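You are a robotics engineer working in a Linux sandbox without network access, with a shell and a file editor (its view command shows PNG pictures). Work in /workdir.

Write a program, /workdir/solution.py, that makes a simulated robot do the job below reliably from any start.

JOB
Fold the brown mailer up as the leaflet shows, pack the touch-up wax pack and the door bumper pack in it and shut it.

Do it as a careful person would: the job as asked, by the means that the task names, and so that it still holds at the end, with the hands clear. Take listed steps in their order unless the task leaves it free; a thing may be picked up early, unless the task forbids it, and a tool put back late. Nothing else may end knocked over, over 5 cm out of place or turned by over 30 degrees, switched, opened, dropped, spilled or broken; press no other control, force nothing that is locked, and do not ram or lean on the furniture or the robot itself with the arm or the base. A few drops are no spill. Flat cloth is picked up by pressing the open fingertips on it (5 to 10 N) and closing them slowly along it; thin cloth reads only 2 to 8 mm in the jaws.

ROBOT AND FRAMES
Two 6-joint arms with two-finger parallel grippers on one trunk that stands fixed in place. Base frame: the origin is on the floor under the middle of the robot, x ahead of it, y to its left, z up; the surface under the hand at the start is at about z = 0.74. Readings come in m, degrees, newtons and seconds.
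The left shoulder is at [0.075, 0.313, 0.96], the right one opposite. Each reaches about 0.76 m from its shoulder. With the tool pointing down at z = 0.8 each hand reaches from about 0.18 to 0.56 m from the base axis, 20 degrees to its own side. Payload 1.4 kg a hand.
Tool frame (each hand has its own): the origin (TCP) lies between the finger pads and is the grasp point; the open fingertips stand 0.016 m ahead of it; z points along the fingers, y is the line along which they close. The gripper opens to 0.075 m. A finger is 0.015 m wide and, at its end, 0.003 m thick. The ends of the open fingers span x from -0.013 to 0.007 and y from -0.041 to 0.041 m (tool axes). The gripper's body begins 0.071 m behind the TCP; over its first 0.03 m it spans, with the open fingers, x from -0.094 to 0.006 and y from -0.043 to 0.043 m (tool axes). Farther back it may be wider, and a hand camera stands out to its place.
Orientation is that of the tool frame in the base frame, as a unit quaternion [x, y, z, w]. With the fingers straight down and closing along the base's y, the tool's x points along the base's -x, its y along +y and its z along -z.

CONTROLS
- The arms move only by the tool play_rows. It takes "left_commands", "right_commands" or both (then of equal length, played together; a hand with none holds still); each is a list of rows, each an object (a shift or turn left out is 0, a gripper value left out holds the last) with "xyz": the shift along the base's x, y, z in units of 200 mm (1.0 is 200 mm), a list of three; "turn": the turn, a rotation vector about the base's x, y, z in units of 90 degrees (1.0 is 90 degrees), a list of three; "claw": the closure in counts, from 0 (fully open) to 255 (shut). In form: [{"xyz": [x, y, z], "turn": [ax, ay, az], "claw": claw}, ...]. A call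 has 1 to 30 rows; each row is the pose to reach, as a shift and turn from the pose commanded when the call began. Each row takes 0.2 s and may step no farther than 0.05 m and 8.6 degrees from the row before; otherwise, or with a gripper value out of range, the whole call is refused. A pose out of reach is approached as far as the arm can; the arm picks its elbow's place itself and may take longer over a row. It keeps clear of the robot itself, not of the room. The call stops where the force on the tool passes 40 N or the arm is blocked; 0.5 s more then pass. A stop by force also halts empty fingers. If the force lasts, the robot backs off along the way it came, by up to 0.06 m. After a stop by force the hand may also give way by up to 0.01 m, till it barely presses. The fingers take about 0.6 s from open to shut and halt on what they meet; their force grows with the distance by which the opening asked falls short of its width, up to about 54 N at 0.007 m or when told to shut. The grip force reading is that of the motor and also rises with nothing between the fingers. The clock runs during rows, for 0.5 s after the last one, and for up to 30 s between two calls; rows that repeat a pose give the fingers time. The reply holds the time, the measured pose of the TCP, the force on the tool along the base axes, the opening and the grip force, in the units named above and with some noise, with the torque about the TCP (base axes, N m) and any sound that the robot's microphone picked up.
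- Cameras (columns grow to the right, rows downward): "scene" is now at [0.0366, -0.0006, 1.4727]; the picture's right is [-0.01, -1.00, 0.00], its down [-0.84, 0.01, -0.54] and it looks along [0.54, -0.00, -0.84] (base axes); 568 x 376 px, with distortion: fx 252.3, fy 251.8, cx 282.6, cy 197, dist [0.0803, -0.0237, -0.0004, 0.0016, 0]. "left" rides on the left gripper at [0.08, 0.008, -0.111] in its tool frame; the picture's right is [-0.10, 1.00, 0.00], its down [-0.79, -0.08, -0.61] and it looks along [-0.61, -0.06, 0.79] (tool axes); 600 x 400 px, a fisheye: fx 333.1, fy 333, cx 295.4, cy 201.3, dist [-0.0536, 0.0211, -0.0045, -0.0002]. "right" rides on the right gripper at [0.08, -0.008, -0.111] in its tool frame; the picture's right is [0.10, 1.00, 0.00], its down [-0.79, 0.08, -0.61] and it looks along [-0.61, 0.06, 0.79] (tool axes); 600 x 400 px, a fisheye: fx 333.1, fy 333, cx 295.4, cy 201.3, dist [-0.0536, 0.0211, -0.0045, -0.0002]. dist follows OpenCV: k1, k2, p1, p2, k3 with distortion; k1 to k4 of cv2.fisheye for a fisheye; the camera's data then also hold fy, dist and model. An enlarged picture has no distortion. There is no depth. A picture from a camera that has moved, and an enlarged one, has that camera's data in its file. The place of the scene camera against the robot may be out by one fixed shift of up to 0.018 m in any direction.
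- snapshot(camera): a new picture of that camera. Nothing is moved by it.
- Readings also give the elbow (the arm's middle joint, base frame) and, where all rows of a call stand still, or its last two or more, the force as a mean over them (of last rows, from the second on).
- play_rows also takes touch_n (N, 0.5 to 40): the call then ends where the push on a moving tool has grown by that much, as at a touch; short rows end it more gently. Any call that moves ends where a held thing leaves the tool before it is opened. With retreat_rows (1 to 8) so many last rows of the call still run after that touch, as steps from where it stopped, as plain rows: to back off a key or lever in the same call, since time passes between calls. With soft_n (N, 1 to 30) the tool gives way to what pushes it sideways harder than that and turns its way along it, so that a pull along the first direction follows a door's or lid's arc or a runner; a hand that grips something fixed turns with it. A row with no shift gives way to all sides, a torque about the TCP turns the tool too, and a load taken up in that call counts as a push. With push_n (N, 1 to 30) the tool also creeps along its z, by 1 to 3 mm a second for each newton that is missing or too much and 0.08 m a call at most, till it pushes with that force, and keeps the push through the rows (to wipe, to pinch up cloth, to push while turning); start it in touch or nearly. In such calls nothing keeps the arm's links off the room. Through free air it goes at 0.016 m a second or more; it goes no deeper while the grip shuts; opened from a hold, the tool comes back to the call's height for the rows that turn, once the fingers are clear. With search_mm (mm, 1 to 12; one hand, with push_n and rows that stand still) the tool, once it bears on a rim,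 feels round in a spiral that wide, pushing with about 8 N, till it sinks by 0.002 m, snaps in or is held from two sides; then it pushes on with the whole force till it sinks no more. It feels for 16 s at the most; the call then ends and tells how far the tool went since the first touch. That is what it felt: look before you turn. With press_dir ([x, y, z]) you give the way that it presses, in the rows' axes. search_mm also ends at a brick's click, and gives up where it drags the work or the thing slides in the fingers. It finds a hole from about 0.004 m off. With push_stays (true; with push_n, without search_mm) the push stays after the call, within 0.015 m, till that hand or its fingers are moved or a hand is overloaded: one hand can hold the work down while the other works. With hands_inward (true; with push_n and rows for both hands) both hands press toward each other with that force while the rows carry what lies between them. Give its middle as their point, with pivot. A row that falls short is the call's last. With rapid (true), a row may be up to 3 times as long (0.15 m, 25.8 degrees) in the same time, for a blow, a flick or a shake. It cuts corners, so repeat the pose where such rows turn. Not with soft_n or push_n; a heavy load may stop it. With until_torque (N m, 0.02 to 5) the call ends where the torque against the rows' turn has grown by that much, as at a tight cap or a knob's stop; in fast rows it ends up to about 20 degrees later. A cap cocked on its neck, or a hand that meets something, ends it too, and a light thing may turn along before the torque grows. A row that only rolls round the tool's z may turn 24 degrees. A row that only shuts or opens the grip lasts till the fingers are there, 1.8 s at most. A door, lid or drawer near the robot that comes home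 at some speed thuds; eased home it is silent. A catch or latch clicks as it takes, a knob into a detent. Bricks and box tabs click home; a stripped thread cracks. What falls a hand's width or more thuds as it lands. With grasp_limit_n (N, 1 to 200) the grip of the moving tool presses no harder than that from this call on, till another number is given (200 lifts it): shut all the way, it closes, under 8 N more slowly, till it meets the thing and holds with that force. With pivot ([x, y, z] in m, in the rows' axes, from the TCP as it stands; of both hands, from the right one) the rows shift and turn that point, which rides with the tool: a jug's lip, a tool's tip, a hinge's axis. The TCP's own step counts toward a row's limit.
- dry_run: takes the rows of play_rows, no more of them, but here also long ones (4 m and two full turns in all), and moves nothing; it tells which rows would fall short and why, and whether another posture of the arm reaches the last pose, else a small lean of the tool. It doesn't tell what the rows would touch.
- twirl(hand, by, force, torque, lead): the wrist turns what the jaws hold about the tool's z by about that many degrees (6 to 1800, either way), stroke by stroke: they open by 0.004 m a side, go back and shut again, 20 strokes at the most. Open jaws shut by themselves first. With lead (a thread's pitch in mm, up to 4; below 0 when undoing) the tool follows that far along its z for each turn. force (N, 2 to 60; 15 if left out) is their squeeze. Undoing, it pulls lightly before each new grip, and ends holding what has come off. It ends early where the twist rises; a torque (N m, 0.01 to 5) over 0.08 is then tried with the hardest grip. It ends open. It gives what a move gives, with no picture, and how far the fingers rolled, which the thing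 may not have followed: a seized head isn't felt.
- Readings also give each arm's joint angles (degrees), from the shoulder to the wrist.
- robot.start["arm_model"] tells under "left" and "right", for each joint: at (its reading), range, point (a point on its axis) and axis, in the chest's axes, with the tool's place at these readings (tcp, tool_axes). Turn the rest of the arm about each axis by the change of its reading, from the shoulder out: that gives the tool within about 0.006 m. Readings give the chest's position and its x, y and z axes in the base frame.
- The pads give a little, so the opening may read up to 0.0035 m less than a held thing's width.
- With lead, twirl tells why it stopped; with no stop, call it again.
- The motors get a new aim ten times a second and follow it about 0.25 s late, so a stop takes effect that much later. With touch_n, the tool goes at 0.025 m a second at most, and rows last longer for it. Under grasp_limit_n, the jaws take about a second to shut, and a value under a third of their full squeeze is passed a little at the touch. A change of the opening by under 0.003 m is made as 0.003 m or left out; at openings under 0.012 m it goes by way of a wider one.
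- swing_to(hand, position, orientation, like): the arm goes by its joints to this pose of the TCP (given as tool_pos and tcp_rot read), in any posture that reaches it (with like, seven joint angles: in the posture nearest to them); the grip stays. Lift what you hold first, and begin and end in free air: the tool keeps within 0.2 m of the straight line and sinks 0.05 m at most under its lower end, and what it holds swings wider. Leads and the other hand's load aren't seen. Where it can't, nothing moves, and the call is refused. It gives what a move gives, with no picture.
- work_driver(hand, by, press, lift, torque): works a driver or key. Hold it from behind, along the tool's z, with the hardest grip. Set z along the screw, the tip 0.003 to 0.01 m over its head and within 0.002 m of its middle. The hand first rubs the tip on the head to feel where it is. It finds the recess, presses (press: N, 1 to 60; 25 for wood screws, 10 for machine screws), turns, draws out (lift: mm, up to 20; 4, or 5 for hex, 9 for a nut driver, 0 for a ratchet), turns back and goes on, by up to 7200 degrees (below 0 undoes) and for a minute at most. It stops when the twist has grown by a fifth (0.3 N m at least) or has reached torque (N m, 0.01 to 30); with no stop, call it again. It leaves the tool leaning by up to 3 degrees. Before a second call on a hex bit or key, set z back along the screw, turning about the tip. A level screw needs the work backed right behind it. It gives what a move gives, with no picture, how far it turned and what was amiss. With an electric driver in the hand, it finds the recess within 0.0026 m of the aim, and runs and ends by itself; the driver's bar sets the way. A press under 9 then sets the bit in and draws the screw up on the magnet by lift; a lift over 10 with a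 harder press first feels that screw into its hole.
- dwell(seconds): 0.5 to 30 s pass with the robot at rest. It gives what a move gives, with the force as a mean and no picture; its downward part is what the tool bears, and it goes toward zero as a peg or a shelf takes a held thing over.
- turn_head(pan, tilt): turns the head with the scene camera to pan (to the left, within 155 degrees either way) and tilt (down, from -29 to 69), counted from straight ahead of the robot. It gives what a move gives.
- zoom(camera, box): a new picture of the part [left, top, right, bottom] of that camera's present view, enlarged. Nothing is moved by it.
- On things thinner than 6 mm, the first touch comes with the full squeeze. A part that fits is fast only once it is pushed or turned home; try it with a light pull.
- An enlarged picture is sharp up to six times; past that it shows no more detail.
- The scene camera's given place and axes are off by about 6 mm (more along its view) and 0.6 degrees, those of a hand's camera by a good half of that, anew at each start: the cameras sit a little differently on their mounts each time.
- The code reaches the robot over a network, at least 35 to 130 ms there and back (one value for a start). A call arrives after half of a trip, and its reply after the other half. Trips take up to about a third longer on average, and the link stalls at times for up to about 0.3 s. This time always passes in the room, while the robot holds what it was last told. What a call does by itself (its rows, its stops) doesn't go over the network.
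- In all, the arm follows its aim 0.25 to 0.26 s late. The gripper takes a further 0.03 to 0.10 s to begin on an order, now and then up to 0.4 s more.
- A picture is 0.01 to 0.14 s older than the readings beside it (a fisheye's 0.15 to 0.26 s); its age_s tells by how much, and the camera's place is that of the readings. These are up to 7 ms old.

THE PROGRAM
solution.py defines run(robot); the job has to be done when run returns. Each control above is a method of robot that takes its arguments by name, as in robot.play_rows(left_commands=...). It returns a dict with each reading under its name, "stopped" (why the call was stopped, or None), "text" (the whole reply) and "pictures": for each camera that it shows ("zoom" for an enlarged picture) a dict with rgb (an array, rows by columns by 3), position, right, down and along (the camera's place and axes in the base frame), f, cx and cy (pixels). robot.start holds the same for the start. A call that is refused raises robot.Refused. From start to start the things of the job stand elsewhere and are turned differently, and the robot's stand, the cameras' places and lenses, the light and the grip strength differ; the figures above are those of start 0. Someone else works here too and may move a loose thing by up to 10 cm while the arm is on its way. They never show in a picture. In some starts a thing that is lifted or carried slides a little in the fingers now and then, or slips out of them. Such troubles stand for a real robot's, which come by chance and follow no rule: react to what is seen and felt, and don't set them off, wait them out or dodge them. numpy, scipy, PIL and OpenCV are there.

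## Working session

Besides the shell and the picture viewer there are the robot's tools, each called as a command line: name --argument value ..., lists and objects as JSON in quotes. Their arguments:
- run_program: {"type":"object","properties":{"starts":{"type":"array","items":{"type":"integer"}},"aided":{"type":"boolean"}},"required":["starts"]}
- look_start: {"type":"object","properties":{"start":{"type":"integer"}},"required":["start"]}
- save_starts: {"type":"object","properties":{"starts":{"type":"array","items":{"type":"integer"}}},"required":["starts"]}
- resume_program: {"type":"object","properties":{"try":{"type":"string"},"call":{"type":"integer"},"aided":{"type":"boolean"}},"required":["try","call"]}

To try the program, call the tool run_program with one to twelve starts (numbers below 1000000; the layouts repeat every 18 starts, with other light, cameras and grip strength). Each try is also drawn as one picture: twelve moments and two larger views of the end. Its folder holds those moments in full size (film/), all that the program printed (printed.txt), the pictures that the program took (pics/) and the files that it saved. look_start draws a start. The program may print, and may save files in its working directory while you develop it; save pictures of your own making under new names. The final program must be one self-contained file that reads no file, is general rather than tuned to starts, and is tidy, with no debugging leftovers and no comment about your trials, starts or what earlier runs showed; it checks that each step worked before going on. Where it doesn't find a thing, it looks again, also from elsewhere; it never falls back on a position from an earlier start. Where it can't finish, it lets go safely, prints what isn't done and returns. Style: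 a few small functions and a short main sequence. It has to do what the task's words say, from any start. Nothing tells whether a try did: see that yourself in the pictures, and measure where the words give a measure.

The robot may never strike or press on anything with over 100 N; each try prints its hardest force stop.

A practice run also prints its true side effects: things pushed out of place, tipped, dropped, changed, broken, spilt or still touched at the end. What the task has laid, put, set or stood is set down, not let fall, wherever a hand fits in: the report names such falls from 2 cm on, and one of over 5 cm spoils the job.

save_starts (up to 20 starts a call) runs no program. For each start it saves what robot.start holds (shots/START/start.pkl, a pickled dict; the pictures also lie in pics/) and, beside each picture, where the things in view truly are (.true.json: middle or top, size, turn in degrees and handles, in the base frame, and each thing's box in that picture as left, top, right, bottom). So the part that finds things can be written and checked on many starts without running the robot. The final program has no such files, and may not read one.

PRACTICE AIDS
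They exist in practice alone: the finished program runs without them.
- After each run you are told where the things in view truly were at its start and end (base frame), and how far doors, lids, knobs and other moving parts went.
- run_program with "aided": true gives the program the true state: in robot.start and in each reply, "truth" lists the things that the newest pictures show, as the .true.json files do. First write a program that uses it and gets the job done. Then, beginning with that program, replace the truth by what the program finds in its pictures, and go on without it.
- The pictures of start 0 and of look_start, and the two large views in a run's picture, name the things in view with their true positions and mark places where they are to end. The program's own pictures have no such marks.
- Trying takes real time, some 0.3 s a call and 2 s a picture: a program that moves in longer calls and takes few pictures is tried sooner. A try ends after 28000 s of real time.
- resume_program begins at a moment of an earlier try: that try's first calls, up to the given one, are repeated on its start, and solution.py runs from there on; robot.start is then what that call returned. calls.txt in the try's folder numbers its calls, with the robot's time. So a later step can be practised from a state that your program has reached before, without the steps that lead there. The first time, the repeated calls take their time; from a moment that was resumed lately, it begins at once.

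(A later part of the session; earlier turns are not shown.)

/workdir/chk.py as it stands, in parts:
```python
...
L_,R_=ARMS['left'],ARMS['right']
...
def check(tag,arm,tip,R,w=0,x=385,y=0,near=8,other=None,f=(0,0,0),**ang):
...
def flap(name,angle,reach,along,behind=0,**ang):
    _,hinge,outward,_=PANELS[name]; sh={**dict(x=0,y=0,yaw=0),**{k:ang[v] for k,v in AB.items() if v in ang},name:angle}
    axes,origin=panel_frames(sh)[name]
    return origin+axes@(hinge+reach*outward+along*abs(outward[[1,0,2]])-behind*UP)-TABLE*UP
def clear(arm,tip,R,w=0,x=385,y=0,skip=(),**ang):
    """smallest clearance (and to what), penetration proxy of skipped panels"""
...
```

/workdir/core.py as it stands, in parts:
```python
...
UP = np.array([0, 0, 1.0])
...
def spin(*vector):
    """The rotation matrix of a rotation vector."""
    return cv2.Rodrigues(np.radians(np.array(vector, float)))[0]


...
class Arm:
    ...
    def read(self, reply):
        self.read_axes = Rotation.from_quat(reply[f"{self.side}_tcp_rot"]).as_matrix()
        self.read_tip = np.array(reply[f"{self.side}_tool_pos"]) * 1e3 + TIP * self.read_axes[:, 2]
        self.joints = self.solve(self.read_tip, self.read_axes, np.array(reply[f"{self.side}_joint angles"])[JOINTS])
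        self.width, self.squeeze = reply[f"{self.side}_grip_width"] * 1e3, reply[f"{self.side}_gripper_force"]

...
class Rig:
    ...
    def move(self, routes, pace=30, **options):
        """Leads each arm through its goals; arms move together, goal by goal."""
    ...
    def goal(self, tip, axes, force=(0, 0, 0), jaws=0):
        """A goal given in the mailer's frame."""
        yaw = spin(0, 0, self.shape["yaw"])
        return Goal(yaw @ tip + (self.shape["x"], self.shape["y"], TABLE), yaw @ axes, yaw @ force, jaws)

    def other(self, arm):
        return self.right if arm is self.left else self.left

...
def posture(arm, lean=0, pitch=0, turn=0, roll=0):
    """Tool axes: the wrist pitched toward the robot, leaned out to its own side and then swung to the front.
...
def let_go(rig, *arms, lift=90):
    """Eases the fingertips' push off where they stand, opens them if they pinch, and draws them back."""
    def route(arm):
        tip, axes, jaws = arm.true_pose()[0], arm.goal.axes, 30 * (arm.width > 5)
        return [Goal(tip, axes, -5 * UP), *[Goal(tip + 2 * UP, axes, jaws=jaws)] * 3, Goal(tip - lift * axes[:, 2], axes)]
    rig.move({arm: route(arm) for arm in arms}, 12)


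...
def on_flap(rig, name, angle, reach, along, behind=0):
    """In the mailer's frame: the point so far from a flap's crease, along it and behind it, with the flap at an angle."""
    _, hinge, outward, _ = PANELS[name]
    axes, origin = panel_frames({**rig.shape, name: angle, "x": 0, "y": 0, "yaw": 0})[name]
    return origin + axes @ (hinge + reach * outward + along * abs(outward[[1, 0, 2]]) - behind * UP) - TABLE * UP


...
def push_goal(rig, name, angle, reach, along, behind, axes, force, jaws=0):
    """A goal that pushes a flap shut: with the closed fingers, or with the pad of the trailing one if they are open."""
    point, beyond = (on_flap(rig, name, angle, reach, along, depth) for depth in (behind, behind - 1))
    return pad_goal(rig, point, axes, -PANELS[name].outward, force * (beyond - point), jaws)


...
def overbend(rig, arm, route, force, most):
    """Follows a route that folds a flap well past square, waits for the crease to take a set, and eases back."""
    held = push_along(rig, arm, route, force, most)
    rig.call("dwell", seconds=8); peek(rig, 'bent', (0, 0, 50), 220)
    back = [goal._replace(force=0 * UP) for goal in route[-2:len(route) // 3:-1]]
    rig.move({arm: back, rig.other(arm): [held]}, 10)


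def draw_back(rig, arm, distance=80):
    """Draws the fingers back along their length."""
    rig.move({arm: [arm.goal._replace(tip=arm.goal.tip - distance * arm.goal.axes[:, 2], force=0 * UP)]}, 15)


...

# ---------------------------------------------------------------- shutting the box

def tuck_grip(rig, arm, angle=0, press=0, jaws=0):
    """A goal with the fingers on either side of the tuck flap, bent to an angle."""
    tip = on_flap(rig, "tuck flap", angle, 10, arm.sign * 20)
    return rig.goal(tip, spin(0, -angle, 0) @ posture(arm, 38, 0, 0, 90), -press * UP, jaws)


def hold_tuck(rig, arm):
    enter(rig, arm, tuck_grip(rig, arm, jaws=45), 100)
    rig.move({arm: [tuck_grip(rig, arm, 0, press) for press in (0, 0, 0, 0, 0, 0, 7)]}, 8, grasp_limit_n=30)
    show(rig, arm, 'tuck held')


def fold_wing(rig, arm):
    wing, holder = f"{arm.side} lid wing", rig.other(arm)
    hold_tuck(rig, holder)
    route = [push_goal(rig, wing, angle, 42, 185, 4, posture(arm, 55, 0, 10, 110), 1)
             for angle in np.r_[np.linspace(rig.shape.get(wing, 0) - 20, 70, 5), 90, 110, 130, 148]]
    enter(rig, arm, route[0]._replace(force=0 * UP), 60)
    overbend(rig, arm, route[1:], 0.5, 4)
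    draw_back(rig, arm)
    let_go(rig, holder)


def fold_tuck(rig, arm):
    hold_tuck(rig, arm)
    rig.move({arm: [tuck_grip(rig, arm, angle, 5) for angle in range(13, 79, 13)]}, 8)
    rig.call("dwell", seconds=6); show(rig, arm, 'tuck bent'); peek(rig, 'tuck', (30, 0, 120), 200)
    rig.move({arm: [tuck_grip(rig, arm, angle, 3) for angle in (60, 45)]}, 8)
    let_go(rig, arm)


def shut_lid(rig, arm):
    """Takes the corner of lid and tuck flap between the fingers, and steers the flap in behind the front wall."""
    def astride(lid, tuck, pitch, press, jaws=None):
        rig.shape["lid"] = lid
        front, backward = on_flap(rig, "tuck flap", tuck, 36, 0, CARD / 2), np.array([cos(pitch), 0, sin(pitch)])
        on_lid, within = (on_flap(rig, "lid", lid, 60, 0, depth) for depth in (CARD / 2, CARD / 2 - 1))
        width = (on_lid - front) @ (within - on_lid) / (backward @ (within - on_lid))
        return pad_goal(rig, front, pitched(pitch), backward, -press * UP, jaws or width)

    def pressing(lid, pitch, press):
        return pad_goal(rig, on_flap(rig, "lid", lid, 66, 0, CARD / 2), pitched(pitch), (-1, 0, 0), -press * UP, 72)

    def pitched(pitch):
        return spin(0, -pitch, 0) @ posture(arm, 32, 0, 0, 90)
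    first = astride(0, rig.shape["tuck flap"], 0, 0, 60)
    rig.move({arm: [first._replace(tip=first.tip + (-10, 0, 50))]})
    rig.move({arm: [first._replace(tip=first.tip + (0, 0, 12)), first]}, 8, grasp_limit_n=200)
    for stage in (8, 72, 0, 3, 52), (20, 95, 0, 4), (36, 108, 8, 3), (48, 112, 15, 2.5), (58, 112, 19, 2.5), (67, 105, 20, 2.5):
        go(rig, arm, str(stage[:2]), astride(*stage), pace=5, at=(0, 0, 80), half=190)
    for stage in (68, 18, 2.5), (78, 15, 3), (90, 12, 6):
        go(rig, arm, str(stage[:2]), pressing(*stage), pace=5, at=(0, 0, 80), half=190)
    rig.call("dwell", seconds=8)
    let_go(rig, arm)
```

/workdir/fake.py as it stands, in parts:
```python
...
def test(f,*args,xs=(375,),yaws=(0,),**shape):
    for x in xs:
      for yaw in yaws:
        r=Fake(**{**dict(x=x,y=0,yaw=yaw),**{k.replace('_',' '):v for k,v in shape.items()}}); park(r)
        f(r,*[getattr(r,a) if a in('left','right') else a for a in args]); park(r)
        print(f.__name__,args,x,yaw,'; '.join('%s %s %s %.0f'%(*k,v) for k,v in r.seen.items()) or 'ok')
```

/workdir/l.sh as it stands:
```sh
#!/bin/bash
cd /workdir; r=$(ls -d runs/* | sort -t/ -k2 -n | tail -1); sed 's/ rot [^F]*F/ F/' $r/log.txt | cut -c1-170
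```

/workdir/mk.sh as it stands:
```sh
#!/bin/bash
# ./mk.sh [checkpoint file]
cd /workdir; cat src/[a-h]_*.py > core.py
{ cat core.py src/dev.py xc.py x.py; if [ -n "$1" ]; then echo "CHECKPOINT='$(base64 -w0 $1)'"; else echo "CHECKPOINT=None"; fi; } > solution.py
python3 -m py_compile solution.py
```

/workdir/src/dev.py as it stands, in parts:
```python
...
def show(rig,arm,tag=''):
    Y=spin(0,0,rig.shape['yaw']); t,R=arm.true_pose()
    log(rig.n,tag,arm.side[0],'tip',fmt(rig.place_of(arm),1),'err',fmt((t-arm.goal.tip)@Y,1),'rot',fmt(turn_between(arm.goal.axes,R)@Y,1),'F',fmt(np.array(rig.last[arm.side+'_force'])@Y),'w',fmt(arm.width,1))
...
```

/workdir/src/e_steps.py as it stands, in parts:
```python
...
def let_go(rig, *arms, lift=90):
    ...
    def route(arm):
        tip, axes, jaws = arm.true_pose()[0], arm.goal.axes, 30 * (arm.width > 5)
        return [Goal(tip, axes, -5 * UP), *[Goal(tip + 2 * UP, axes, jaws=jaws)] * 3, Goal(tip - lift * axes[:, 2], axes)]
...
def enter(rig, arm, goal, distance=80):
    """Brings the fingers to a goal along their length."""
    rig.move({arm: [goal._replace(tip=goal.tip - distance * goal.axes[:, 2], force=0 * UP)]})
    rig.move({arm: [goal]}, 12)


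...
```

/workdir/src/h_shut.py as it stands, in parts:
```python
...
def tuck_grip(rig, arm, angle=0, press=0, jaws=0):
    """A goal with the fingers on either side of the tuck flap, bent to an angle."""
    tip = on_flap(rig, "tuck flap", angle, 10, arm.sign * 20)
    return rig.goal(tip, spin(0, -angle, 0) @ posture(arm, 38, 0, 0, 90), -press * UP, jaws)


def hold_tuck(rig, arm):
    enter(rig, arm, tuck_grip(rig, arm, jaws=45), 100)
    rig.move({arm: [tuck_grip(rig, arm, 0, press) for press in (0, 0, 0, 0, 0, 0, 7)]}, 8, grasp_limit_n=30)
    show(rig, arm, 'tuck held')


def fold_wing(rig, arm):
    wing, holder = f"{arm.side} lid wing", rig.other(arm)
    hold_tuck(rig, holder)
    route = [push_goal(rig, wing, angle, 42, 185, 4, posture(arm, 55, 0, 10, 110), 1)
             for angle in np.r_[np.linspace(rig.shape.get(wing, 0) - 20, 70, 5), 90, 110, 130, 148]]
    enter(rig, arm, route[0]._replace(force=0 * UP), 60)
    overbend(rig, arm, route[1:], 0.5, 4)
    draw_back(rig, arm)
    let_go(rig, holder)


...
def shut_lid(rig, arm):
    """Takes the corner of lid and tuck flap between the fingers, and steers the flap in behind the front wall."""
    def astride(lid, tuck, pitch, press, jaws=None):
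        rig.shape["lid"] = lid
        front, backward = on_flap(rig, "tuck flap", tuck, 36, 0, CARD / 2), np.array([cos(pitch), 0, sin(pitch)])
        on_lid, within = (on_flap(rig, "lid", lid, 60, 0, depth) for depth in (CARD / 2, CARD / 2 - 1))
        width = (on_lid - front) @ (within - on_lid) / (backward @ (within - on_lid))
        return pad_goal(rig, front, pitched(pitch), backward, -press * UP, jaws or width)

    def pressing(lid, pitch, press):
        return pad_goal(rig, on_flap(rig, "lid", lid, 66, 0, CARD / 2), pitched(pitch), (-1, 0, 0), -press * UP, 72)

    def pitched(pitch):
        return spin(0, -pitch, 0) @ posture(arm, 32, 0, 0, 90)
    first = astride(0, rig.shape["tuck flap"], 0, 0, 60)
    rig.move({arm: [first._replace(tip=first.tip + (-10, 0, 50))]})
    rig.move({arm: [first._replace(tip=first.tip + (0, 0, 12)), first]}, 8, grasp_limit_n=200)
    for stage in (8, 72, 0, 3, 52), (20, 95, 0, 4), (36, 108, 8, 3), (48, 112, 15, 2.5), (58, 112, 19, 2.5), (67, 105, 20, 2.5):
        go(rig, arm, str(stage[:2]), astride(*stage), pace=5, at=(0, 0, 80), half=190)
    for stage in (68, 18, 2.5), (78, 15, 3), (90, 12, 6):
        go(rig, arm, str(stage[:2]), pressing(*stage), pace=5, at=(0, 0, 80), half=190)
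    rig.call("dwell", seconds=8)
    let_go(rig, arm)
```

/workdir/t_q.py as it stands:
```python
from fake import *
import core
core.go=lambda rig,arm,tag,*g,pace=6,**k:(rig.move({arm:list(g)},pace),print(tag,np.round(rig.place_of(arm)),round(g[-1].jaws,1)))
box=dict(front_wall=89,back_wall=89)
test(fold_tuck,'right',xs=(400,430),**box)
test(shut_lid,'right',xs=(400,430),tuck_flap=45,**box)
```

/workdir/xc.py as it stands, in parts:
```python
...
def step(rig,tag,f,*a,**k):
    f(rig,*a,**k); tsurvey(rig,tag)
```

```bash
cd /workdir; ./l.sh; python3 tools.py last 4 340 '0:'
```

```text
434 tuck held r tip 55.6 -22.9 170.4 err -4.2 -2.9 -13.0 F 3 -0 6 w 2.3
437 f0.6 l tip 60.3 125.2 129.3 err -0.5 0.7 -0.4 F 6 -0 -1 w 0.0
438 f2.3 l tip 49.9 124.7 130.5 err 5.3 2.7 0.5 F 7 2 -2 w 0.0
439 f2.8 l tip 30.0 115.8 130.2 err -0.5 2.2 -0.1 F 4 3 0 w 0.0
440 f2.5 l tip 19.3 99.0 130.5 err -1.5 -1.4 0.0 F 4 4 -1 w 0.0
441 f2.7 l tip 15.9 86.3 130.9 err -0.9 -0.0 0.4 F 2 3 -0 w 0.0
442 f2.7 l tip 16.9 70.2 131.9 err -1.1 -1.5 1.4 F -4 3 0 w 0.0
443 f2.3 l tip 26.9 57.4 132.5 err 2.8 -0.9 2.1 F -4 4 0 w 0.0
444 f2.0 l tip 36.3 50.1 131.9 err 3.1 1.3 1.7 F -6 4 0 w 0.0
446 bent TRUE 433 13 7  F=89 B=90 lo=90 lt=80 li=100 ro=90 rt=77 ri=102 L=1 lw=161 rw=26 T=-3
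454 lwing TRUE 241 -346 -87 tilt 33 z 794.0 F=89 B=90 lo=90 lt=80 li=100 ro=90 rt=77 ri=102 L=-1 lw=95 rw=26 T=4
CHECKPOINT lwing call 454
455 play_rows None ['left hand out of reach, approached as far as the arm can: row 18 (row 18: joint 4 at its end (1 is at the shoulder); short by 0.013 m and 3.0 degrees
; tsurvey(rig,tag)
    ~^^^^^^^^^^^^
  File "solution.py", line 1119, in fold_wing
    hold_tuck(rig, holder)
    ~~~~~~~~~^^^^^^^^^^^^^
  File "solution.py", line 1112, in hold_tuck
    enter(rig, arm, tuck_grip(rig, arm, jaws=45), 100)
    ~~~~~^^^^^^^^^^^^^^^^^^^^^^^^^^^^^^^^^^^^^^^^^^^^^
  File "solution.py", line 797, in enter
    rig.move({arm: [goal._replace(tip=goal.tip - distance * goal.axes[:, 2], force=0 * UP)]})
    ~~~~~~~~^^^^^^^^^^^^^^^^^^^^^^^^^^^^^^^^^^^^^^^^^^^^^^^^^^^^^^^^^^^^^^^^^^^^^^^^^^^^^^^^^
  File "solution.py", line 464, in move
    raise Trouble(f"a move was cut short ({reply['stopped'] or 'out of reach'})")
<run_path>.Trouble: a move was cut short (out of reach)

runs/060_start11 6
```

View /workdir/tmp/a.png

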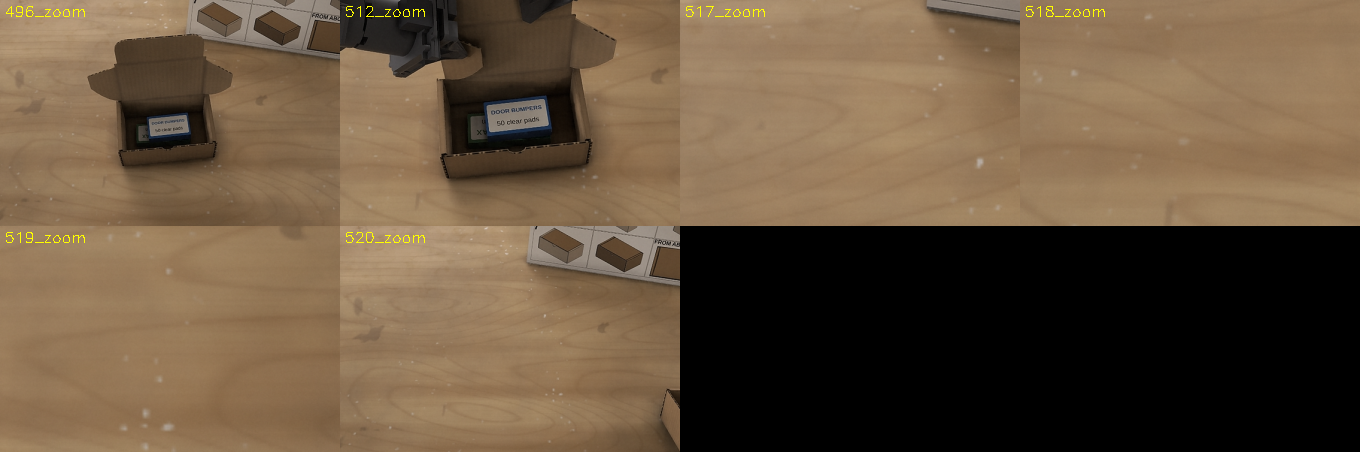

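```bash
cd /workdir && python3 - <<'E'
s=open('src/e_steps.py').read()
s=s.replace("30 * (arm.width > 5)","30 * (arm.width > 1)")
open('src/e_steps.py','w').write(s)
s=open('src/h_shut.py').read()
s=s.replace('''    rig.move({arm: [tuck_grip(rig, arm, 0, press) for press in (0, 0, 0, 0, 0, 0, 7)]}, 8, grasp_limit_n=30)
''','''    rig.move({arm: [tuck_grip(rig, arm)] * 6}, grasp_limit_n=30)
    rig.move({arm: [tuck_grip(rig, arm, 0, 7)]}, 8)
''').replace("posture(arm, 38, 0, 0, 90)","posture(arm, 42, 0, 0, 90)").replace("130, 148]","130, 145]")
s=s.replace("posture(arm, 32, 0, 0, 90)","posture(arm, 45 - pitch, 0, 0, 90)")
s=s.replace('''    rig.move({arm: [first._replace(tip=first.tip + (-10, 0, 50))]})
    rig.move({arm: [first._replace(tip=first.tip + (0, 0, 12)), first]}, 8, grasp_limit_n=200)
''','''    enter(rig, arm, first._replace(tip=first.tip + 10 * UP), 50)
    rig.move({arm: [first]}, 8, grasp_limit_n=200)
''')
open('src/h_shut.py','w').write(s)
E
cat > x.py <<'E'
def experiment(rig):
    rig.shape['back wall']=89
    step(rig,'lwing',fold_wing,rig.left)
    step(rig,'rwing',fold_wing,rig.right)
    step(rig,'tuck',fold_tuck,rig.right)
E
./mk.sh runs/059_start11/ck_bump.pkl; python3 t_q.py | grep -v '^('
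```

```text
fold_tuck ('right',) 400 0 ok
fold_tuck ('right',) 430 0 ok
shut_lid ('right',) 400 0 ok
shut_lid ('right',) 430 0 ok
```

resume_program --try "059_start11" --call 431 --aided true

```text
start 11: the program ran to its end; ended at 922 s after 62 calls; force stops 0; side effects: none; picture: runs/061_start11/film.png
truly, at the start (base frame, m): brown mailer middle [0.404, -0.057, 0.741], turned -54.0 degrees; touch-up wax pack middle [0.473, 0.249, 0.749], turned 162.0 degrees; brown mailer inside top [0.407, -0.055, 0.743], turned -54.0 degrees; door bumper pack middle [0.513, -0.408, 0.749], turned 157.0 degrees; black bar pull middle [0.531, 0.65, 0.825], turned -95.0 degrees; cabinet hinge carton middle [0.37, 0.73, 0.832], turned 180.0 degrees; brown mailer right front ear middle [0.402, -0.201, 0.741], turned to -0.0 degrees (shut 90.0, open 0.0); brown mailer left lid wing middle [0.482, 0.131, 0.741], turned to 0.0 degrees (shut 90.0, open 0.0); brown mailer left inner wall middle [0.289, 0.099, 0.741], turned to 0.0 degrees (shut 90.0, open 0.0)
truly, at the end (base frame, m): brown mailer middle [0.492, 0.014, 0.741], turned -82.0 degrees; touch-up wax pack middle [0.483, 0.021, 0.752], turned 95.0 degrees; brown mailer inside top [0.496, 0.015, 0.743], turned -82.0 degrees; door bumper pack middle [0.489, 0.01, 0.77], turned -82.0 degrees; cabinet hinge carton middle [0.37, 0.73, 0.832], turned 180.0 degrees; black bar pull middle [0.531, 0.65, 0.825], turned -95.0 degrees; brown mailer left lid wing middle [0.485, 0.094, 0.835], turned to 93.3 degrees (shut 90.0, open 0.0); brown mailer left wall top middle [0.48, 0.103, 0.805], turned to 79.8 degrees (shut 90.0, open 0.0); brown mailer right lid wing middle [0.507, -0.068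, 0.835], turned to 87.6 degrees (shut 90.0, open 0.0); brown mailer right wall top middle [0.504, -0.075, 0.805], turned to 76.9 degrees (shut 90.0, open 0.0); brown mailer left outer wall middle [0.48, 0.107, 0.773], turned to 89.6 degrees (shut 90.0, open 0.0); brown mailer right outer wall middle [0.505, -0.079, 0.773], turned to 89.7 degrees (shut 90.0, open 0.0); brown mailer left inner wall middle [0.481, 0.1, 0.775], turned to 99.5 degrees (shut 90.0, open 0.0); brown mailer right inner wall middle [0.504, -0.072, 0.775], turned to 102.3 degrees (shut 90.0, open 0.0)
truly, parts that move: brown mailer right front ear turns from 90 (shut) to 0 (open) degrees: -0 at the start, -0 to 89.5 on the way, 89.5 at the end; brown mailer left lid wing turns from 90 (shut) to 0 (open) degrees: 0 at the start, 0 to 157.3 on the way, 93.3 at the end; brown mailer left inner wall turns from 90 (shut) to 0 (open) degrees: 0 at the start, 0 to 99.6 on the way, 99.5 at the end; brown mailer right lid wing turns from 90 (shut) to 0 (open) degrees: 26.3 at the start, 26.3 to 147.8 on the way, 87.6 at the end; brown mailer left wall top turns from 90 (shut) to 0 (open) degrees: 79.7 at the start, 79.7 to 79.8 on the way, 79.8 at the end; brown mailer right wall top turns from 90 (shut) to 0 (open) degrees: 77.1 at the start, 76.9 to 77.1 on the way, 76.9 at the end; brown mailer left outer wall turns from 90 (shut) to 0 (open) degrees: 89.6 at the start, 89.6 to 89.6 on the way, 89.6 at the end; brown mailer right outer wall turns from 90 (shut) to 0 (open) degrees: 89.7 at the start, 89.7 to 89.7 on the way, 89.7 at the end
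```

```bash
cd /workdir; ./l.sh | grep -v ' f[0-9]'; python3 tools.py last 4 340 '0:'
```

```text
435 tuck held r tip 58.3 -20.8 177.1 err -1.5 -0.8 -6.3 F 1 -1 8 w 2.3
447 bent TRUE 434 13 7  F=89 B=90 lo=90 lt=80 li=100 ro=90 rt=77 ri=102 L=1 lw=157 rw=26 T=-2
455 lwing TRUE 434 13 7  F=89 lfe=90 rfe=90 lo=90 lt=80 li=100 ro=90 rt=77 ri=102 lw=93 rw=26
CHECKPOINT lwing call 455
459 tuck held l tip 58.8 22.4 178.3 err -1.0 2.4 -5.1 F -0 0 7 w 2.3
471 bent TRUE 435 13 7  F=89 B=90 lo=90 lt=80 li=100 ro=90 rt=77 ri=102 L=-1 lw=93 rw=148 T=1
479 rwing TRUE 435 13 7  F=89 lfe=90 rfe=90 lo=90 lt=80 li=100 ro=90 rt=77 ri=102 lw=93 rw=88
CHECKPOINT rwing call 479
483 tuck held r tip 58.0 -20.9 170.5 err -1.8 -0.9 -12.9 F 10 2 9 w 2.5
485 tuck bent r tip 30.9 -22.8 122.1 err -19.0 -2.8 -53.6 F -1 1 3 w 2.5
486 tuck TRUE 507 23 9 tilt 1 z 744.0 F=90 B=91 lo=90 lt=80 li=100 ro=90 rt=77 ri=102 L=61 lw=93 rw=88 T=6
493 tuck TRUE 492 14 8  F=89 lfe=90 rfe=90 lo=90 lt=80 li=100 ro=90 rt=77 ri=102 lw=93 rw=88
CHECKPOINT tuck call 493
runs/061_start11 16
```

View /workdir/tmp/a.png

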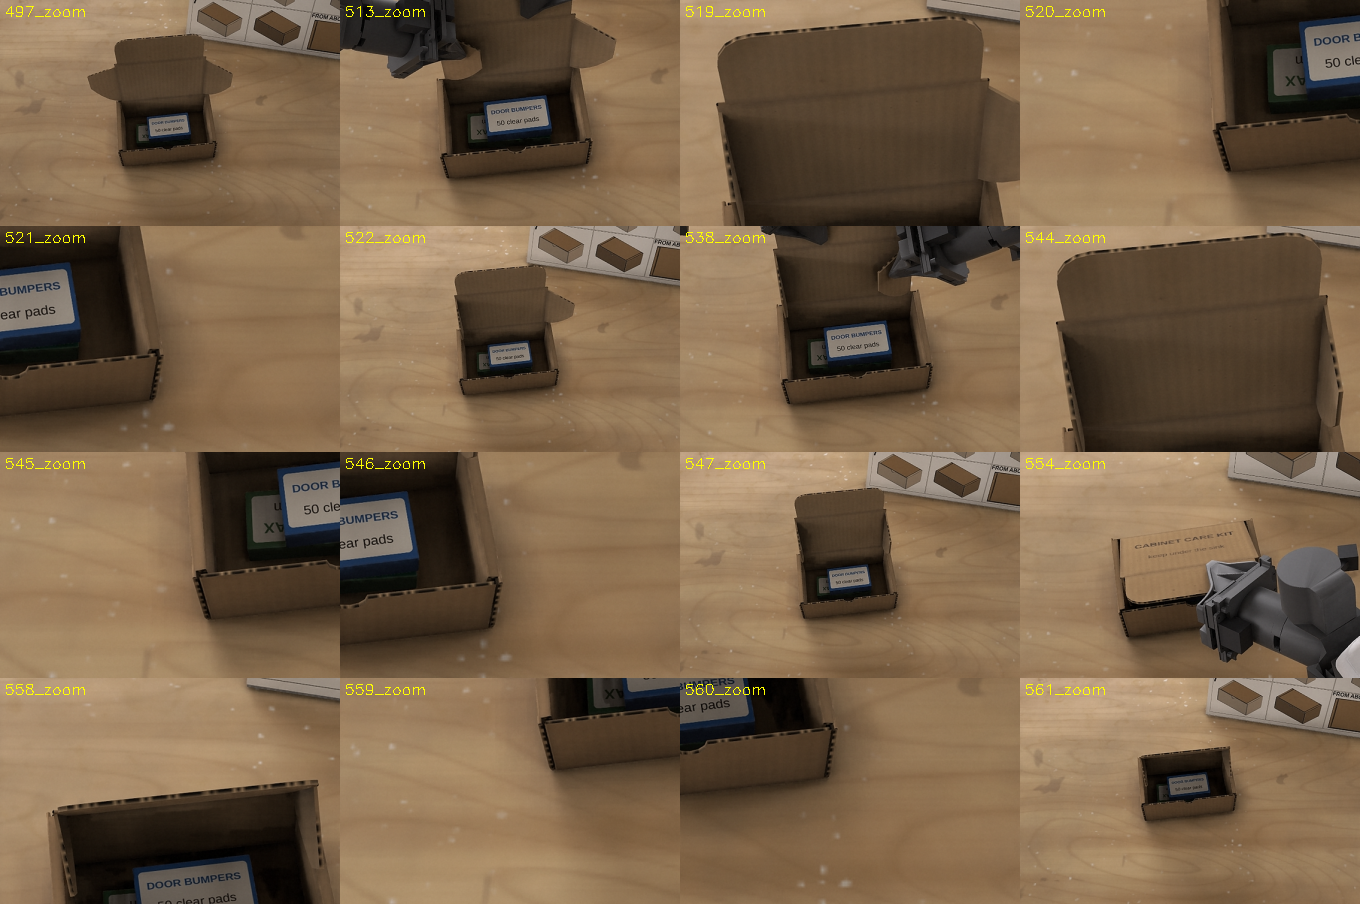

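```bash
cd /workdir
python3 - <<'E'
s=open('src/h_shut.py').read()
s=s.replace('"tuck flap", angle, 10, arm.sign * 20','"tuck flap", angle, 25, arm.sign * 20')
s=s.replace("enter(rig, arm, tuck_grip(rig, arm, jaws=45), 100)","enter(rig, arm, tuck_grip(rig, arm, jaws=45), 80); show(rig, arm, 'entered')")
open('src/h_shut.py','w').write(s)
E
cat > x.py <<'E'
def experiment(rig):
    rig.shape['back wall']=89
    step(rig,'tuck',fold_tuck,rig.right)
    if rig.shape.get('tuck flap',0)<20: rig.shape['tuck flap']=44
    step(rig,'shut',shut_lid,rig.right)
E
./mk.sh runs/061_start11/ck_rwing.pkl; python3 t_q.py | grep -v '^('
```

```text
fold_tuck ('right',) 400 0 ok
fold_tuck ('right',) 430 0 ok
shut_lid ('right',) 400 0 ok
shut_lid ('right',) 430 0 ok
```

resume_program --try "061_start11" --call 479 --aided true

```text
start 11: the program ran to its end; ended at 962 s after 42 calls; force stops 0; side effects: none; picture: runs/062_start11/film.png
truly, at the start (base frame, m): brown mailer middle [0.404, -0.057, 0.741], turned -54.0 degrees; touch-up wax pack middle [0.473, 0.249, 0.749], turned 162.0 degrees; brown mailer inside top [0.407, -0.055, 0.743], turned -54.0 degrees; door bumper pack middle [0.513, -0.408, 0.749], turned 157.0 degrees; black bar pull middle [0.531, 0.65, 0.825], turned -95.0 degrees; cabinet hinge carton middle [0.37, 0.73, 0.832], turned 180.0 degrees; brown mailer right front ear middle [0.402, -0.201, 0.741], turned to -0.0 degrees (shut 90.0, open 0.0); brown mailer left lid wing middle [0.482, 0.131, 0.741], turned to 0.0 degrees (shut 90.0, open 0.0); brown mailer left inner wall middle [0.289, 0.099, 0.741], turned to 0.0 degrees (shut 90.0, open 0.0)
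truly, at the end (base frame, m): brown mailer middle [0.441, 0.016, 0.741], turned -82.0 degrees; touch-up wax pack middle [0.44, 0.023, 0.752], turned 96.0 degrees; brown mailer inside top [0.445, 0.017, 0.743], turned -82.0 degrees; door bumper pack middle [0.445, 0.011, 0.77], turned -81.0 degrees; cabinet hinge carton middle [0.37, 0.73, 0.832], turned 180.0 degrees; black bar pull middle [0.531, 0.65, 0.825], turned -95.0 degrees; brown mailer left wall top middle [0.428, 0.106, 0.805], turned to 79.7 degrees (shut 90.0, open 0.0); brown mailer left lid wing middle [0.426, 0.096, 0.816], turned to 93.3 degrees (shut 90.0, open 0.0); brown mailer right wall top middle [0.454, -0.073, 0.805], turned to 77.0 degrees (shut 90.0, open 0.0); brown mailer right lid wing middle [0.449, -0.066, 0.816], turned to 88.3 degrees (shut 90.0, open 0.0); brown mailer left outer wall middle [0.428, 0.109, 0.773], turned to 89.7 degrees (shut 90.0, open 0.0); brown mailer left inner wall middle [0.429, 0.102, 0.775], turned to 99.5 degrees (shut 90.0, open 0.0); brown mailer right outer wall middle [0.454, -0.076, 0.773], turned to 89.7 degrees (shut 90.0, open 0.0); brown mailer right inner wall middle [0.453, -0.069, 0.775], turned to 102.2 degrees (shut 90.0, open 0.0); brown mailer tuck flap middle [0.378, 0.007, 0.861], turned to 41.9 degrees (shut 90.0, open 0.0)
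truly, parts that move: brown mailer right front ear turns from 90 (shut) to 0 (open) degrees: -0 at the start, -0 to 89.5 on the way, 89.5 at the end; brown mailer left lid wing turns from 90 (shut) to 0 (open) degrees: 0 at the start, 0 to 157.3 on the way, 93.3 at the end; brown mailer left inner wall turns from 90 (shut) to 0 (open) degrees: 0 at the start, 0 to 99.6 on the way, 99.5 at the end; brown mailer right lid wing turns from 90 (shut) to 0 (open) degrees: 26.3 at the start, 26.3 to 147.8 on the way, 88.3 at the end; brown mailer left wall top turns from 90 (shut) to 0 (open) degrees: 79.7 at the start, 79.7 to 79.7 on the way, 79.7 at the end; brown mailer right wall top turns from 90 (shut) to 0 (open) degrees: 77.1 at the start, 77 to 77.1 on the way, 77 at the end; brown mailer left outer wall turns from 90 (shut) to 0 (open) degrees: 89.6 at the start, 89.6 to 89.7 on the way, 89.7 at the end; brown mailer right outer wall turns from 90 (shut) to 0 (open) degrees: 89.7 at the start, 89.7 to 89.7 on the way, 89.7 at the end
```

```bash
cd /workdir; ./l.sh | grep -v ' f[0-9]'; python3 tools.py last 4 340 '0:'
```

```text
481 entered r tip 59.8 -21.4 190.6 err -0.3 -1.4 -7.7 F 4 -0 2 w 44.6
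483 tuck held r tip 57.2 -22.5 184.3 err -2.9 -2.5 -14.1 F -5 -1 4 w 2.3
485 tuck bent r tip 35.0 -21.5 178.5 err -0.2 -1.5 -0.5 F 0 -2 7 w 2.3
486 tuck TRUE 438 15 8  F=90 B=90 lo=90 lt=80 li=100 ro=90 rt=77 ri=102 L=4 lw=93 rw=88 T=74
493 tuck TRUE 437 16 8  F=89 lfe=90 rfe=90 lo=90 lt=80 li=100 ro=90 rt=77 ri=102 lw=93 rw=88
CHECKPOINT tuck call 493
497 (8, 72) r tip 37.4 -3.4 174.0 err 2.1 -3.4 -6.8 F 7 1 3 w 50.9
498 (8, 72) TRUE 437 16 8  F=90 B=91 lo=90 lt=80 li=100 ro=90 rt=77 ri=102 L=20 lw=93 rw=88 T=45
499 (20, 95) r tip -0.9 -5.8 143.8 err -9.4 -5.8 -10.3 F -1 -0 2 w 39.5
500 (20, 95) TRUE 437 16 8  F=90 B=91 lo=90 lt=80 li=100 ro=90 rt=77 ri=102 L=45 lw=93 rw=88 T=42
501 (36, 108) r tip -22.8 -5.7 117.0 err -15.1 -5.7 -11.5 F 4 3 2 w 39.5
502 (36, 108) TRUE 437 16 8  F=90 B=91 lo=90 lt=80 li=100 ro=90 rt=77 ri=102 L=64 lw=93 rw=88 T=42
503 (48, 112) r tip -30.1 -5.4 100.0 err -13.8 -5.4 -10.9 F 3 1 2 w 42.8
504 (48, 112) TRUE 437 16 8  F=90 B=91 lo=90 lt=80 li=100 ro=90 rt=77 ri=102 L=75 lw=93 rw=89 T=42
505 (58, 112) r tip -33.6 -5.5 83.8 err -12.6 -5.5 -12.0 F 3 1 2 w 45.8
506 (58, 112) TRUE 437 16 8  F=90 B=91 lo=90 lt=80 li=100 ro=90 rt=77 ri=102 L=84 lw=93 rw=89 T=42
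507 (67, 105) r tip -33.4 -5.0 79.2 err -9.0 -5.0 -3.0 F 1 -1 9 w 53.0
508 (67, 105) TRUE 437 16 8  F=90 B=91 lo=90 lt=80 li=100 ro=90 rt=77 ri=102 L=86 lw=93 rw=89 T=38
509 (68, 18) r tip -45.3 -7.3 71.0 err -8.6 -7.3 -9.0 F 4 3 0 w 72.0
510 (68, 18) TRUE 438 17 8  F=90 B=91 lo=90 lt=80 li=100 ro=90 rt=77 ri=102 L=84 lw=93 rw=89 T=40
511 (78, 15) r tip -49.4 -7.2 64.0 err -8.4 -7.2 -6.9 F -2 -0 5 w 71.8
512 (78, 15) TRUE 438 17 8  F=90 B=91 lo=90 lt=80 li=100 ro=90 rt=77 ri=102 L=86 lw=93 rw=89 T=40
513 (90, 12) r tip -50.5 -6.6 62.7 err -7.0 -6.6 3.6 F -6 -4 13 w 71.8
514 (90, 12) TRUE 438 17 8  F=90 B=91 lo=90 lt=80 li=100 ro=90 rt=77 ri=102 L=87 lw=93 rw=89 T=33
521 shut TRUE 441 16 8  F=91 lfe=90 rfe=90 lo=90 lt=80 li=100 ro=90 rt=77 ri=102 lw=93 rw=88 T=42
CHECKPOINT shut call 521
runs/062_start11 19
```

View /workdir/tmp/a.png

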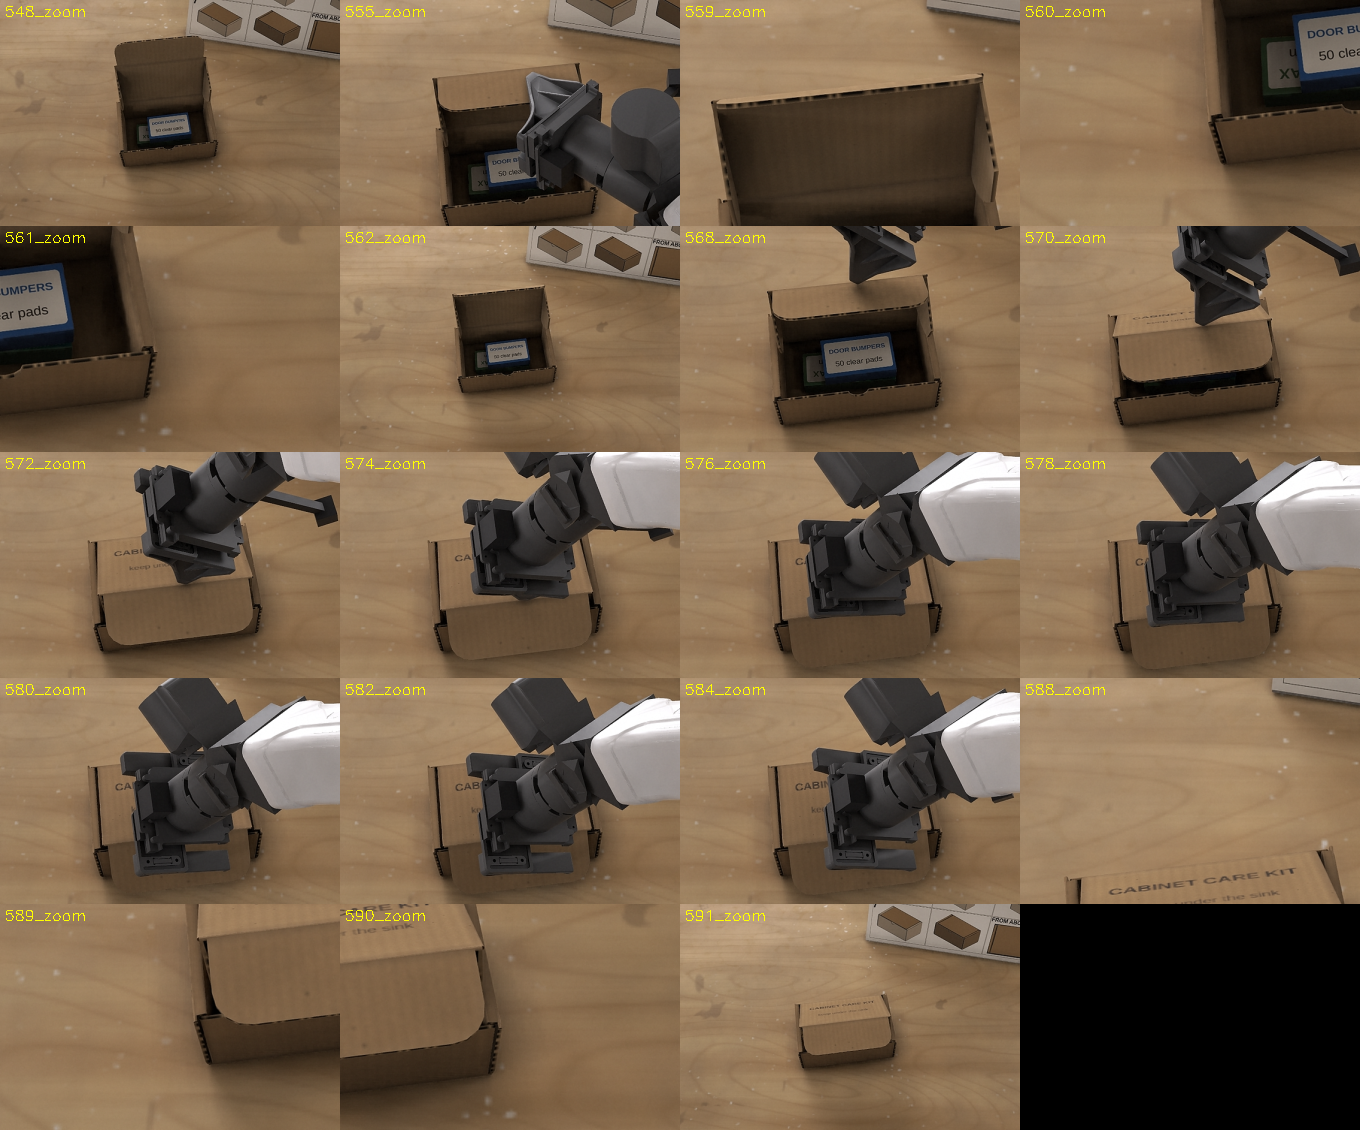

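```bash
cd /workdir
python3 - <<'E'
s=open('src/h_shut.py').read()
s='''

# ---------------------------------------------------------------- shutting the box

def hold_flap(rig, arm, name, along, lean):
    """Pinches the tuck flap or a flat wing, which holds the lid, and presses the box down by it."""
    angle = rig.shape.get(name, 0)
    axes = spin(0, -angle * (name == "tuck flap"), 0) @ posture(arm, lean, 0, 0, 90)
    grip = rig.goal(on_flap(rig, name, angle, 26, along), axes)
    enter(rig, arm, grip._replace(jaws=45)); show(rig, arm, 'entered')
    rig.move({arm: [grip] * 6}, grasp_limit_n=30)
    rig.move({arm: [grip._replace(force=-6 * UP)]}, 8); show(rig, arm, 'held')


def fold_flap(rig, arm, name, along, axes, angle):
    """Gets behind a small flap with the closed fingers and overbends it to an angle."""
    route = [push_goal(rig, name, stage, 42, along, 4, axes, 1) for stage in np.linspace(rig.shape.get(name, 0) - 20, angle, 9)]
    enter(rig, arm, route[0]._replace(force=0 * UP), 60)
    overbend(rig, arm, route[1:], 0.5, 4)
    draw_back(rig, arm)
    let_go(rig, rig.other(arm))


def fold_tuck(rig):
    hold_flap(rig, rig.left, "left lid wing", 182, 48)
    fold_flap(rig, rig.right, "tuck flap", -15, posture(rig.right, 52, 0, 0, 90), 106)


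def fold_wing(rig, arm):
    hold_flap(rig, rig.other(arm), "tuck flap", -arm.sign * 30, 45)
    fold_flap(rig, arm, f"{arm.side} lid wing", 185, posture(arm, 55, 0, 10, 110), 146)


'''+s[s.index('def shut_lid'):]
s=s.replace("(8, 72, 0, 3, 52), (20, 95, 0, 4), (36, 108, 8, 3)","(0, 85, 0, 3, 52), (3, 102, 0, 3, 44), (20, 108, 0, 3), (36, 110, 8, 2.5)")
open('src/h_shut.py','w').write(s)
E
cat > x.py <<'E'
def experiment(rig):
    rig.shape['back wall']=89
    step(rig,'tuck',fold_tuck)
    if rig.shape.get('tuck flap',0)<20: rig.shape['tuck flap']=63
    step(rig,'lwing',fold_wing,rig.left)
    step(rig,'rwing',fold_wing,rig.right)
    step(rig,'shut',shut_lid,rig.right)
E
cat > t_q.py <<'E'
from fake import *
import core
core.go=lambda rig,arm,tag,*g,pace=6,**k:(rig.move({arm:list(g)},pace))
box=dict(front_wall=89,back_wall=89)
test(fold_tuck,xs=(400,430),**box)
for a in 'left','right': test(fold_wing,a,xs=(400,430),tuck_flap=66,**box)
test(shut_lid,'right',xs=(400,430),tuck_flap=64,**box)
from chk import *
box=dict(F=89,B=89,lo=90,lt=80,li=100,ro=90,rt=80,ri=100,lfe=90,rfe=90,lbe=90,rbe=90,rw=26)
H=(L_,flap('left lid wing',0,26,182,**box),posture(L_,48,0,0,90),0)
for T in -20,20,70,110: check('T%d'%T,R_,flap('tuck flap',T,42,-15,4,**box),posture(R_,52,0,0,90),0,x=420,near=12,other=H,T=max(T,0),**box)
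box.update(T=66,rw=90)
H=(R_,flap('tuck flap',66,26,-30,**box),spin(0,-66,0)@posture(R_,45,0,0,90),0)
check('hold',*H[:3],45,x=420,near=12,**box)
for w in 10,90,120,150: check('w%d'%w,L_,flap('left lid wing',w,42,185,4,**box),posture(L_,55,0,10,110),0,x=420,near=12,other=H,lw=max(0,w),**box)
E
./mk.sh runs/059_start11/ck_bump.pkl; python3 t_q.py
```

```text
fold_tuck () 400 0 ok
fold_tuck () 430 0 ok
fold_wing ('left',) 400 0 ok
fold_wing ('left',) 430 0 ok
fold_wing ('right',) 400 0 ok
fold_wing ('right',) 430 0 ok
shut_lid ('right',) 400 0 ok
shut_lid ('right',) 430 0 ok
T-20       [ 78 -15 211] | T:fin4, OTHER tip-fin 114 | low 208 j3 25 
T20        [ 50 -15 214] | T:fin0 tip0, OTHER tip-fin 113 | low 212 j3 36 
T70        [ 22 -15 192] | T:fin2 tip0, OTHER fin-fin 118 | low 189 j5 42 
T110       [ 19 -15 163] | T:fin2 tip0, OTHER fin-fin 118 | low 161 j5 42 
hold       [ 36 -30 184] |  | low 168 j4 37 
w10        [ 55 124 130] | lw:fin0 tip0, OTHER fin-fin 154 | low 119 j5 37 
w90        [ 17  86 131] | lw:fin3 tip0, OTHER fin-fin 107 | low 120 j5 40 
w120       [ 20  65 130] | T:fin2, lw:fin3 tip0, OTHER fin-fin 87 | low 120 j5 42 
w150       [ 34  48 130] | T:fin0, lw:fin4 tip0, OTHER fin-fin 76 | low 120 j5 43 
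```

```bash
cd /workdir && cat > t_p.py <<'E'
from chk import *
box=dict(F=89,B=89,lo=90,lt=80,li=100,ro=90,rt=80,ri=100,lfe=90,rfe=90,lbe=90,rbe=90,rw=90,T=68)
for P in (55,0,10,110),(62,0,15,120),(62,0,20,135),(68,0,15,120),(68,0,20,135):
  for along in 168,178:
    print(P,along,[ '%d %s'%clear(L_,flap('left lid wing',w,42,along,4,**box),posture(L_,*P),0,x=420,skip=('lw',),lw=max(0,w),**box) for w in (-20,40,90,120,150,160)])
E
python3 t_p.py
```

```text
(55, 0, 10, 110) 168 ['36 j5', '37 j5', '23 T:fin', '1 T:fin', '0 T:fin', '0 T:fin']
(55, 0, 10, 110) 178 ['36 j5', '37 j5', '23 T:fin', '2 T:fin', '0 T:fin', '0 T:fin']
(62, 0, 15, 120) 168 ['33 j5', '33 j5', '34 T:fin', '15 T:fin', '0 T:fin', '0 T:fin']
(62, 0, 15, 120) 178 ['33 j5', '33 j5', '31 T:fin', '13 T:fin', '0 T:fin', '0 T:fin']
(62, 0, 20, 135) 168 ['32 j6', '33 j6', '37 L:tip', '26 T:fin', '8 T:fin', '1 T:fin']
(62, 0, 20, 135) 178 ['32 j6', '33 j6', '36 T:fin', '22 T:fin', '5 T:fin', '0 T:fin']
(68, 0, 15, 120) 168 ['27 j5', '28 j5', '32 j5', '22 T:fin', '4 T:fin', '0 T:fin']
(68, 0, 15, 120) 178 ['27 j5', '28 j5', '32 j5', '19 T:fin', '0 T:fin', '0 T:fin']
(68, 0, 20, 135) 168 ['32 j5', '33 j5', '37 L:tip', '32 T:fin', '14 T:fin', '8 T:fin']
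(68, 0, 20, 135) 178 ['32 j5', '33 j5', '37 L:tip', '28 T:fin', '9 T:fin', '4 T:fin']
```

```bash
cd /workdir && sed -i 's/185, posture(arm, 55, 0, 10, 110), 146/172, posture(arm, 68, 0, 20, 135), 146/' src/h_shut.py && ./mk.sh runs/059_start11/ck_bump.pkl; python3 t_q.py | head -8
```

```text
fold_tuck () 400 0 ok
fold_tuck () 430 0 ok
fold_wing ('left',) 400 0 ok
fold_wing ('left',) 430 0 ok
fold_wing ('right',) 400 0 ok
fold_wing ('right',) 430 0 ok
shut_lid ('right',) 400 0 ok
shut_lid ('right',) 430 0 ok
```

resume_program --try "059_start11" --call 431 --aided true

```text
start 11: the program ran to its end; ended at 855 s after 29 calls; force stops 0; side effects: none; picture: runs/063_start11/film.png
truly, at the start (base frame, m): brown mailer middle [0.404, -0.057, 0.741], turned -54.0 degrees; touch-up wax pack middle [0.473, 0.249, 0.749], turned 162.0 degrees; brown mailer inside top [0.407, -0.055, 0.743], turned -54.0 degrees; door bumper pack middle [0.513, -0.408, 0.749], turned 157.0 degrees; black bar pull middle [0.531, 0.65, 0.825], turned -95.0 degrees; cabinet hinge carton middle [0.37, 0.73, 0.832], turned 180.0 degrees; brown mailer right front ear middle [0.402, -0.201, 0.741], turned to -0.0 degrees (shut 90.0, open 0.0); brown mailer left lid wing middle [0.482, 0.131, 0.741], turned to 0.0 degrees (shut 90.0, open 0.0); brown mailer left inner wall middle [0.289, 0.099, 0.741], turned to 0.0 degrees (shut 90.0, open 0.0)
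truly, at the end (base frame, m): brown mailer middle [0.411, 0.031, 0.741], turned -100.0 degrees; touch-up wax pack middle [0.414, 0.037, 0.752], turned 77.0 degrees; brown mailer inside top [0.415, 0.03, 0.743], turned -100.0 degrees; door bumper pack middle [0.415, 0.023, 0.77], turned -99.0 degrees; brown mailer right lid wing middle [0.439, -0.079, 0.86], turned to 26.3 degrees (shut 90.0, open 0.0); brown mailer lid middle [0.467, 0.021, 0.859], turned to 0.6 degrees (shut 90.0, open 0.0); brown mailer right wall top middle [0.395, -0.058, 0.805], turned to 77.1 degrees (shut 90.0, open 0.0); brown mailer tuck flap middle [0.467, 0.021, 0.942], turned to 1.5 degrees (shut 90.0, open 0.0); brown mailer left lid wing middle [0.482, 0.125, 0.86], turned to 9.4 degrees (shut 90.0, open 0.0); brown mailer right inner wall middle [0.396, -0.054, 0.775], turned to 102.1 degrees (shut 90.0, open 0.0); brown mailer right outer wall middle [0.394, -0.061, 0.773], turned to 89.7 degrees (shut 90.0, open 0.0); brown mailer right front ear middle [0.364, -0.052, 0.772], turned to 89.5 degrees (shut 90.0, open 0.0); brown mailer back wall middle [0.467, 0.021, 0.773], turned to 89.4 degrees (shut 90.0, open 0.0); brown mailer front wall middle [0.355, 0.041, 0.773], turned to 89.4 degrees (shut 90.0, open 0.0); brown mailer left wall top middle [0.427, 0.12, 0.805], turned to 79.7 degrees (shut 90.0, open 0.0); brown mailer left back ear middle [0.458, 0.114, 0.772], turned to 89.5 degrees (shut 90.0, open 0.0)
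truly, parts that move: brown mailer right front ear turns from 90 (shut) to 0 (open) degrees: -0 at the start, -0 to 89.5 on the way, 89.5 at the end; brown mailer left lid wing turns from 90 (shut) to 0 (open) degrees: 0 at the start, 0 to 21.5 on the way, 9.4 at the end; brown mailer left inner wall turns from 90 (shut) to 0 (open) degrees: 0 at the start, 0 to 99.6 on the way, 99.6 at the end; brown mailer right lid wing turns from 90 (shut) to 0 (open) degrees: 26.3 at the start, 26.3 to 26.3 on the way, 26.3 at the end; brown mailer left wall top turns from 90 (shut) to 0 (open) degrees: 79.7 at the start, 79.7 to 79.7 on the way, 79.7 at the end; brown mailer right wall top turns from 90 (shut) to 0 (open) degrees: 77.1 at the start, 77.1 to 77.1 on the way, 77.1 at the end; brown mailer left outer wall turns from 90 (shut) to 0 (open) degrees: 89.6 at the start, 89.6 to 89.6 on the way, 89.6 at the end; brown mailer right outer wall turns from 90 (shut) to 0 (open) degrees: 89.7 at the start, 89.7 to 89.7 on the way, 89.7 at the end
```

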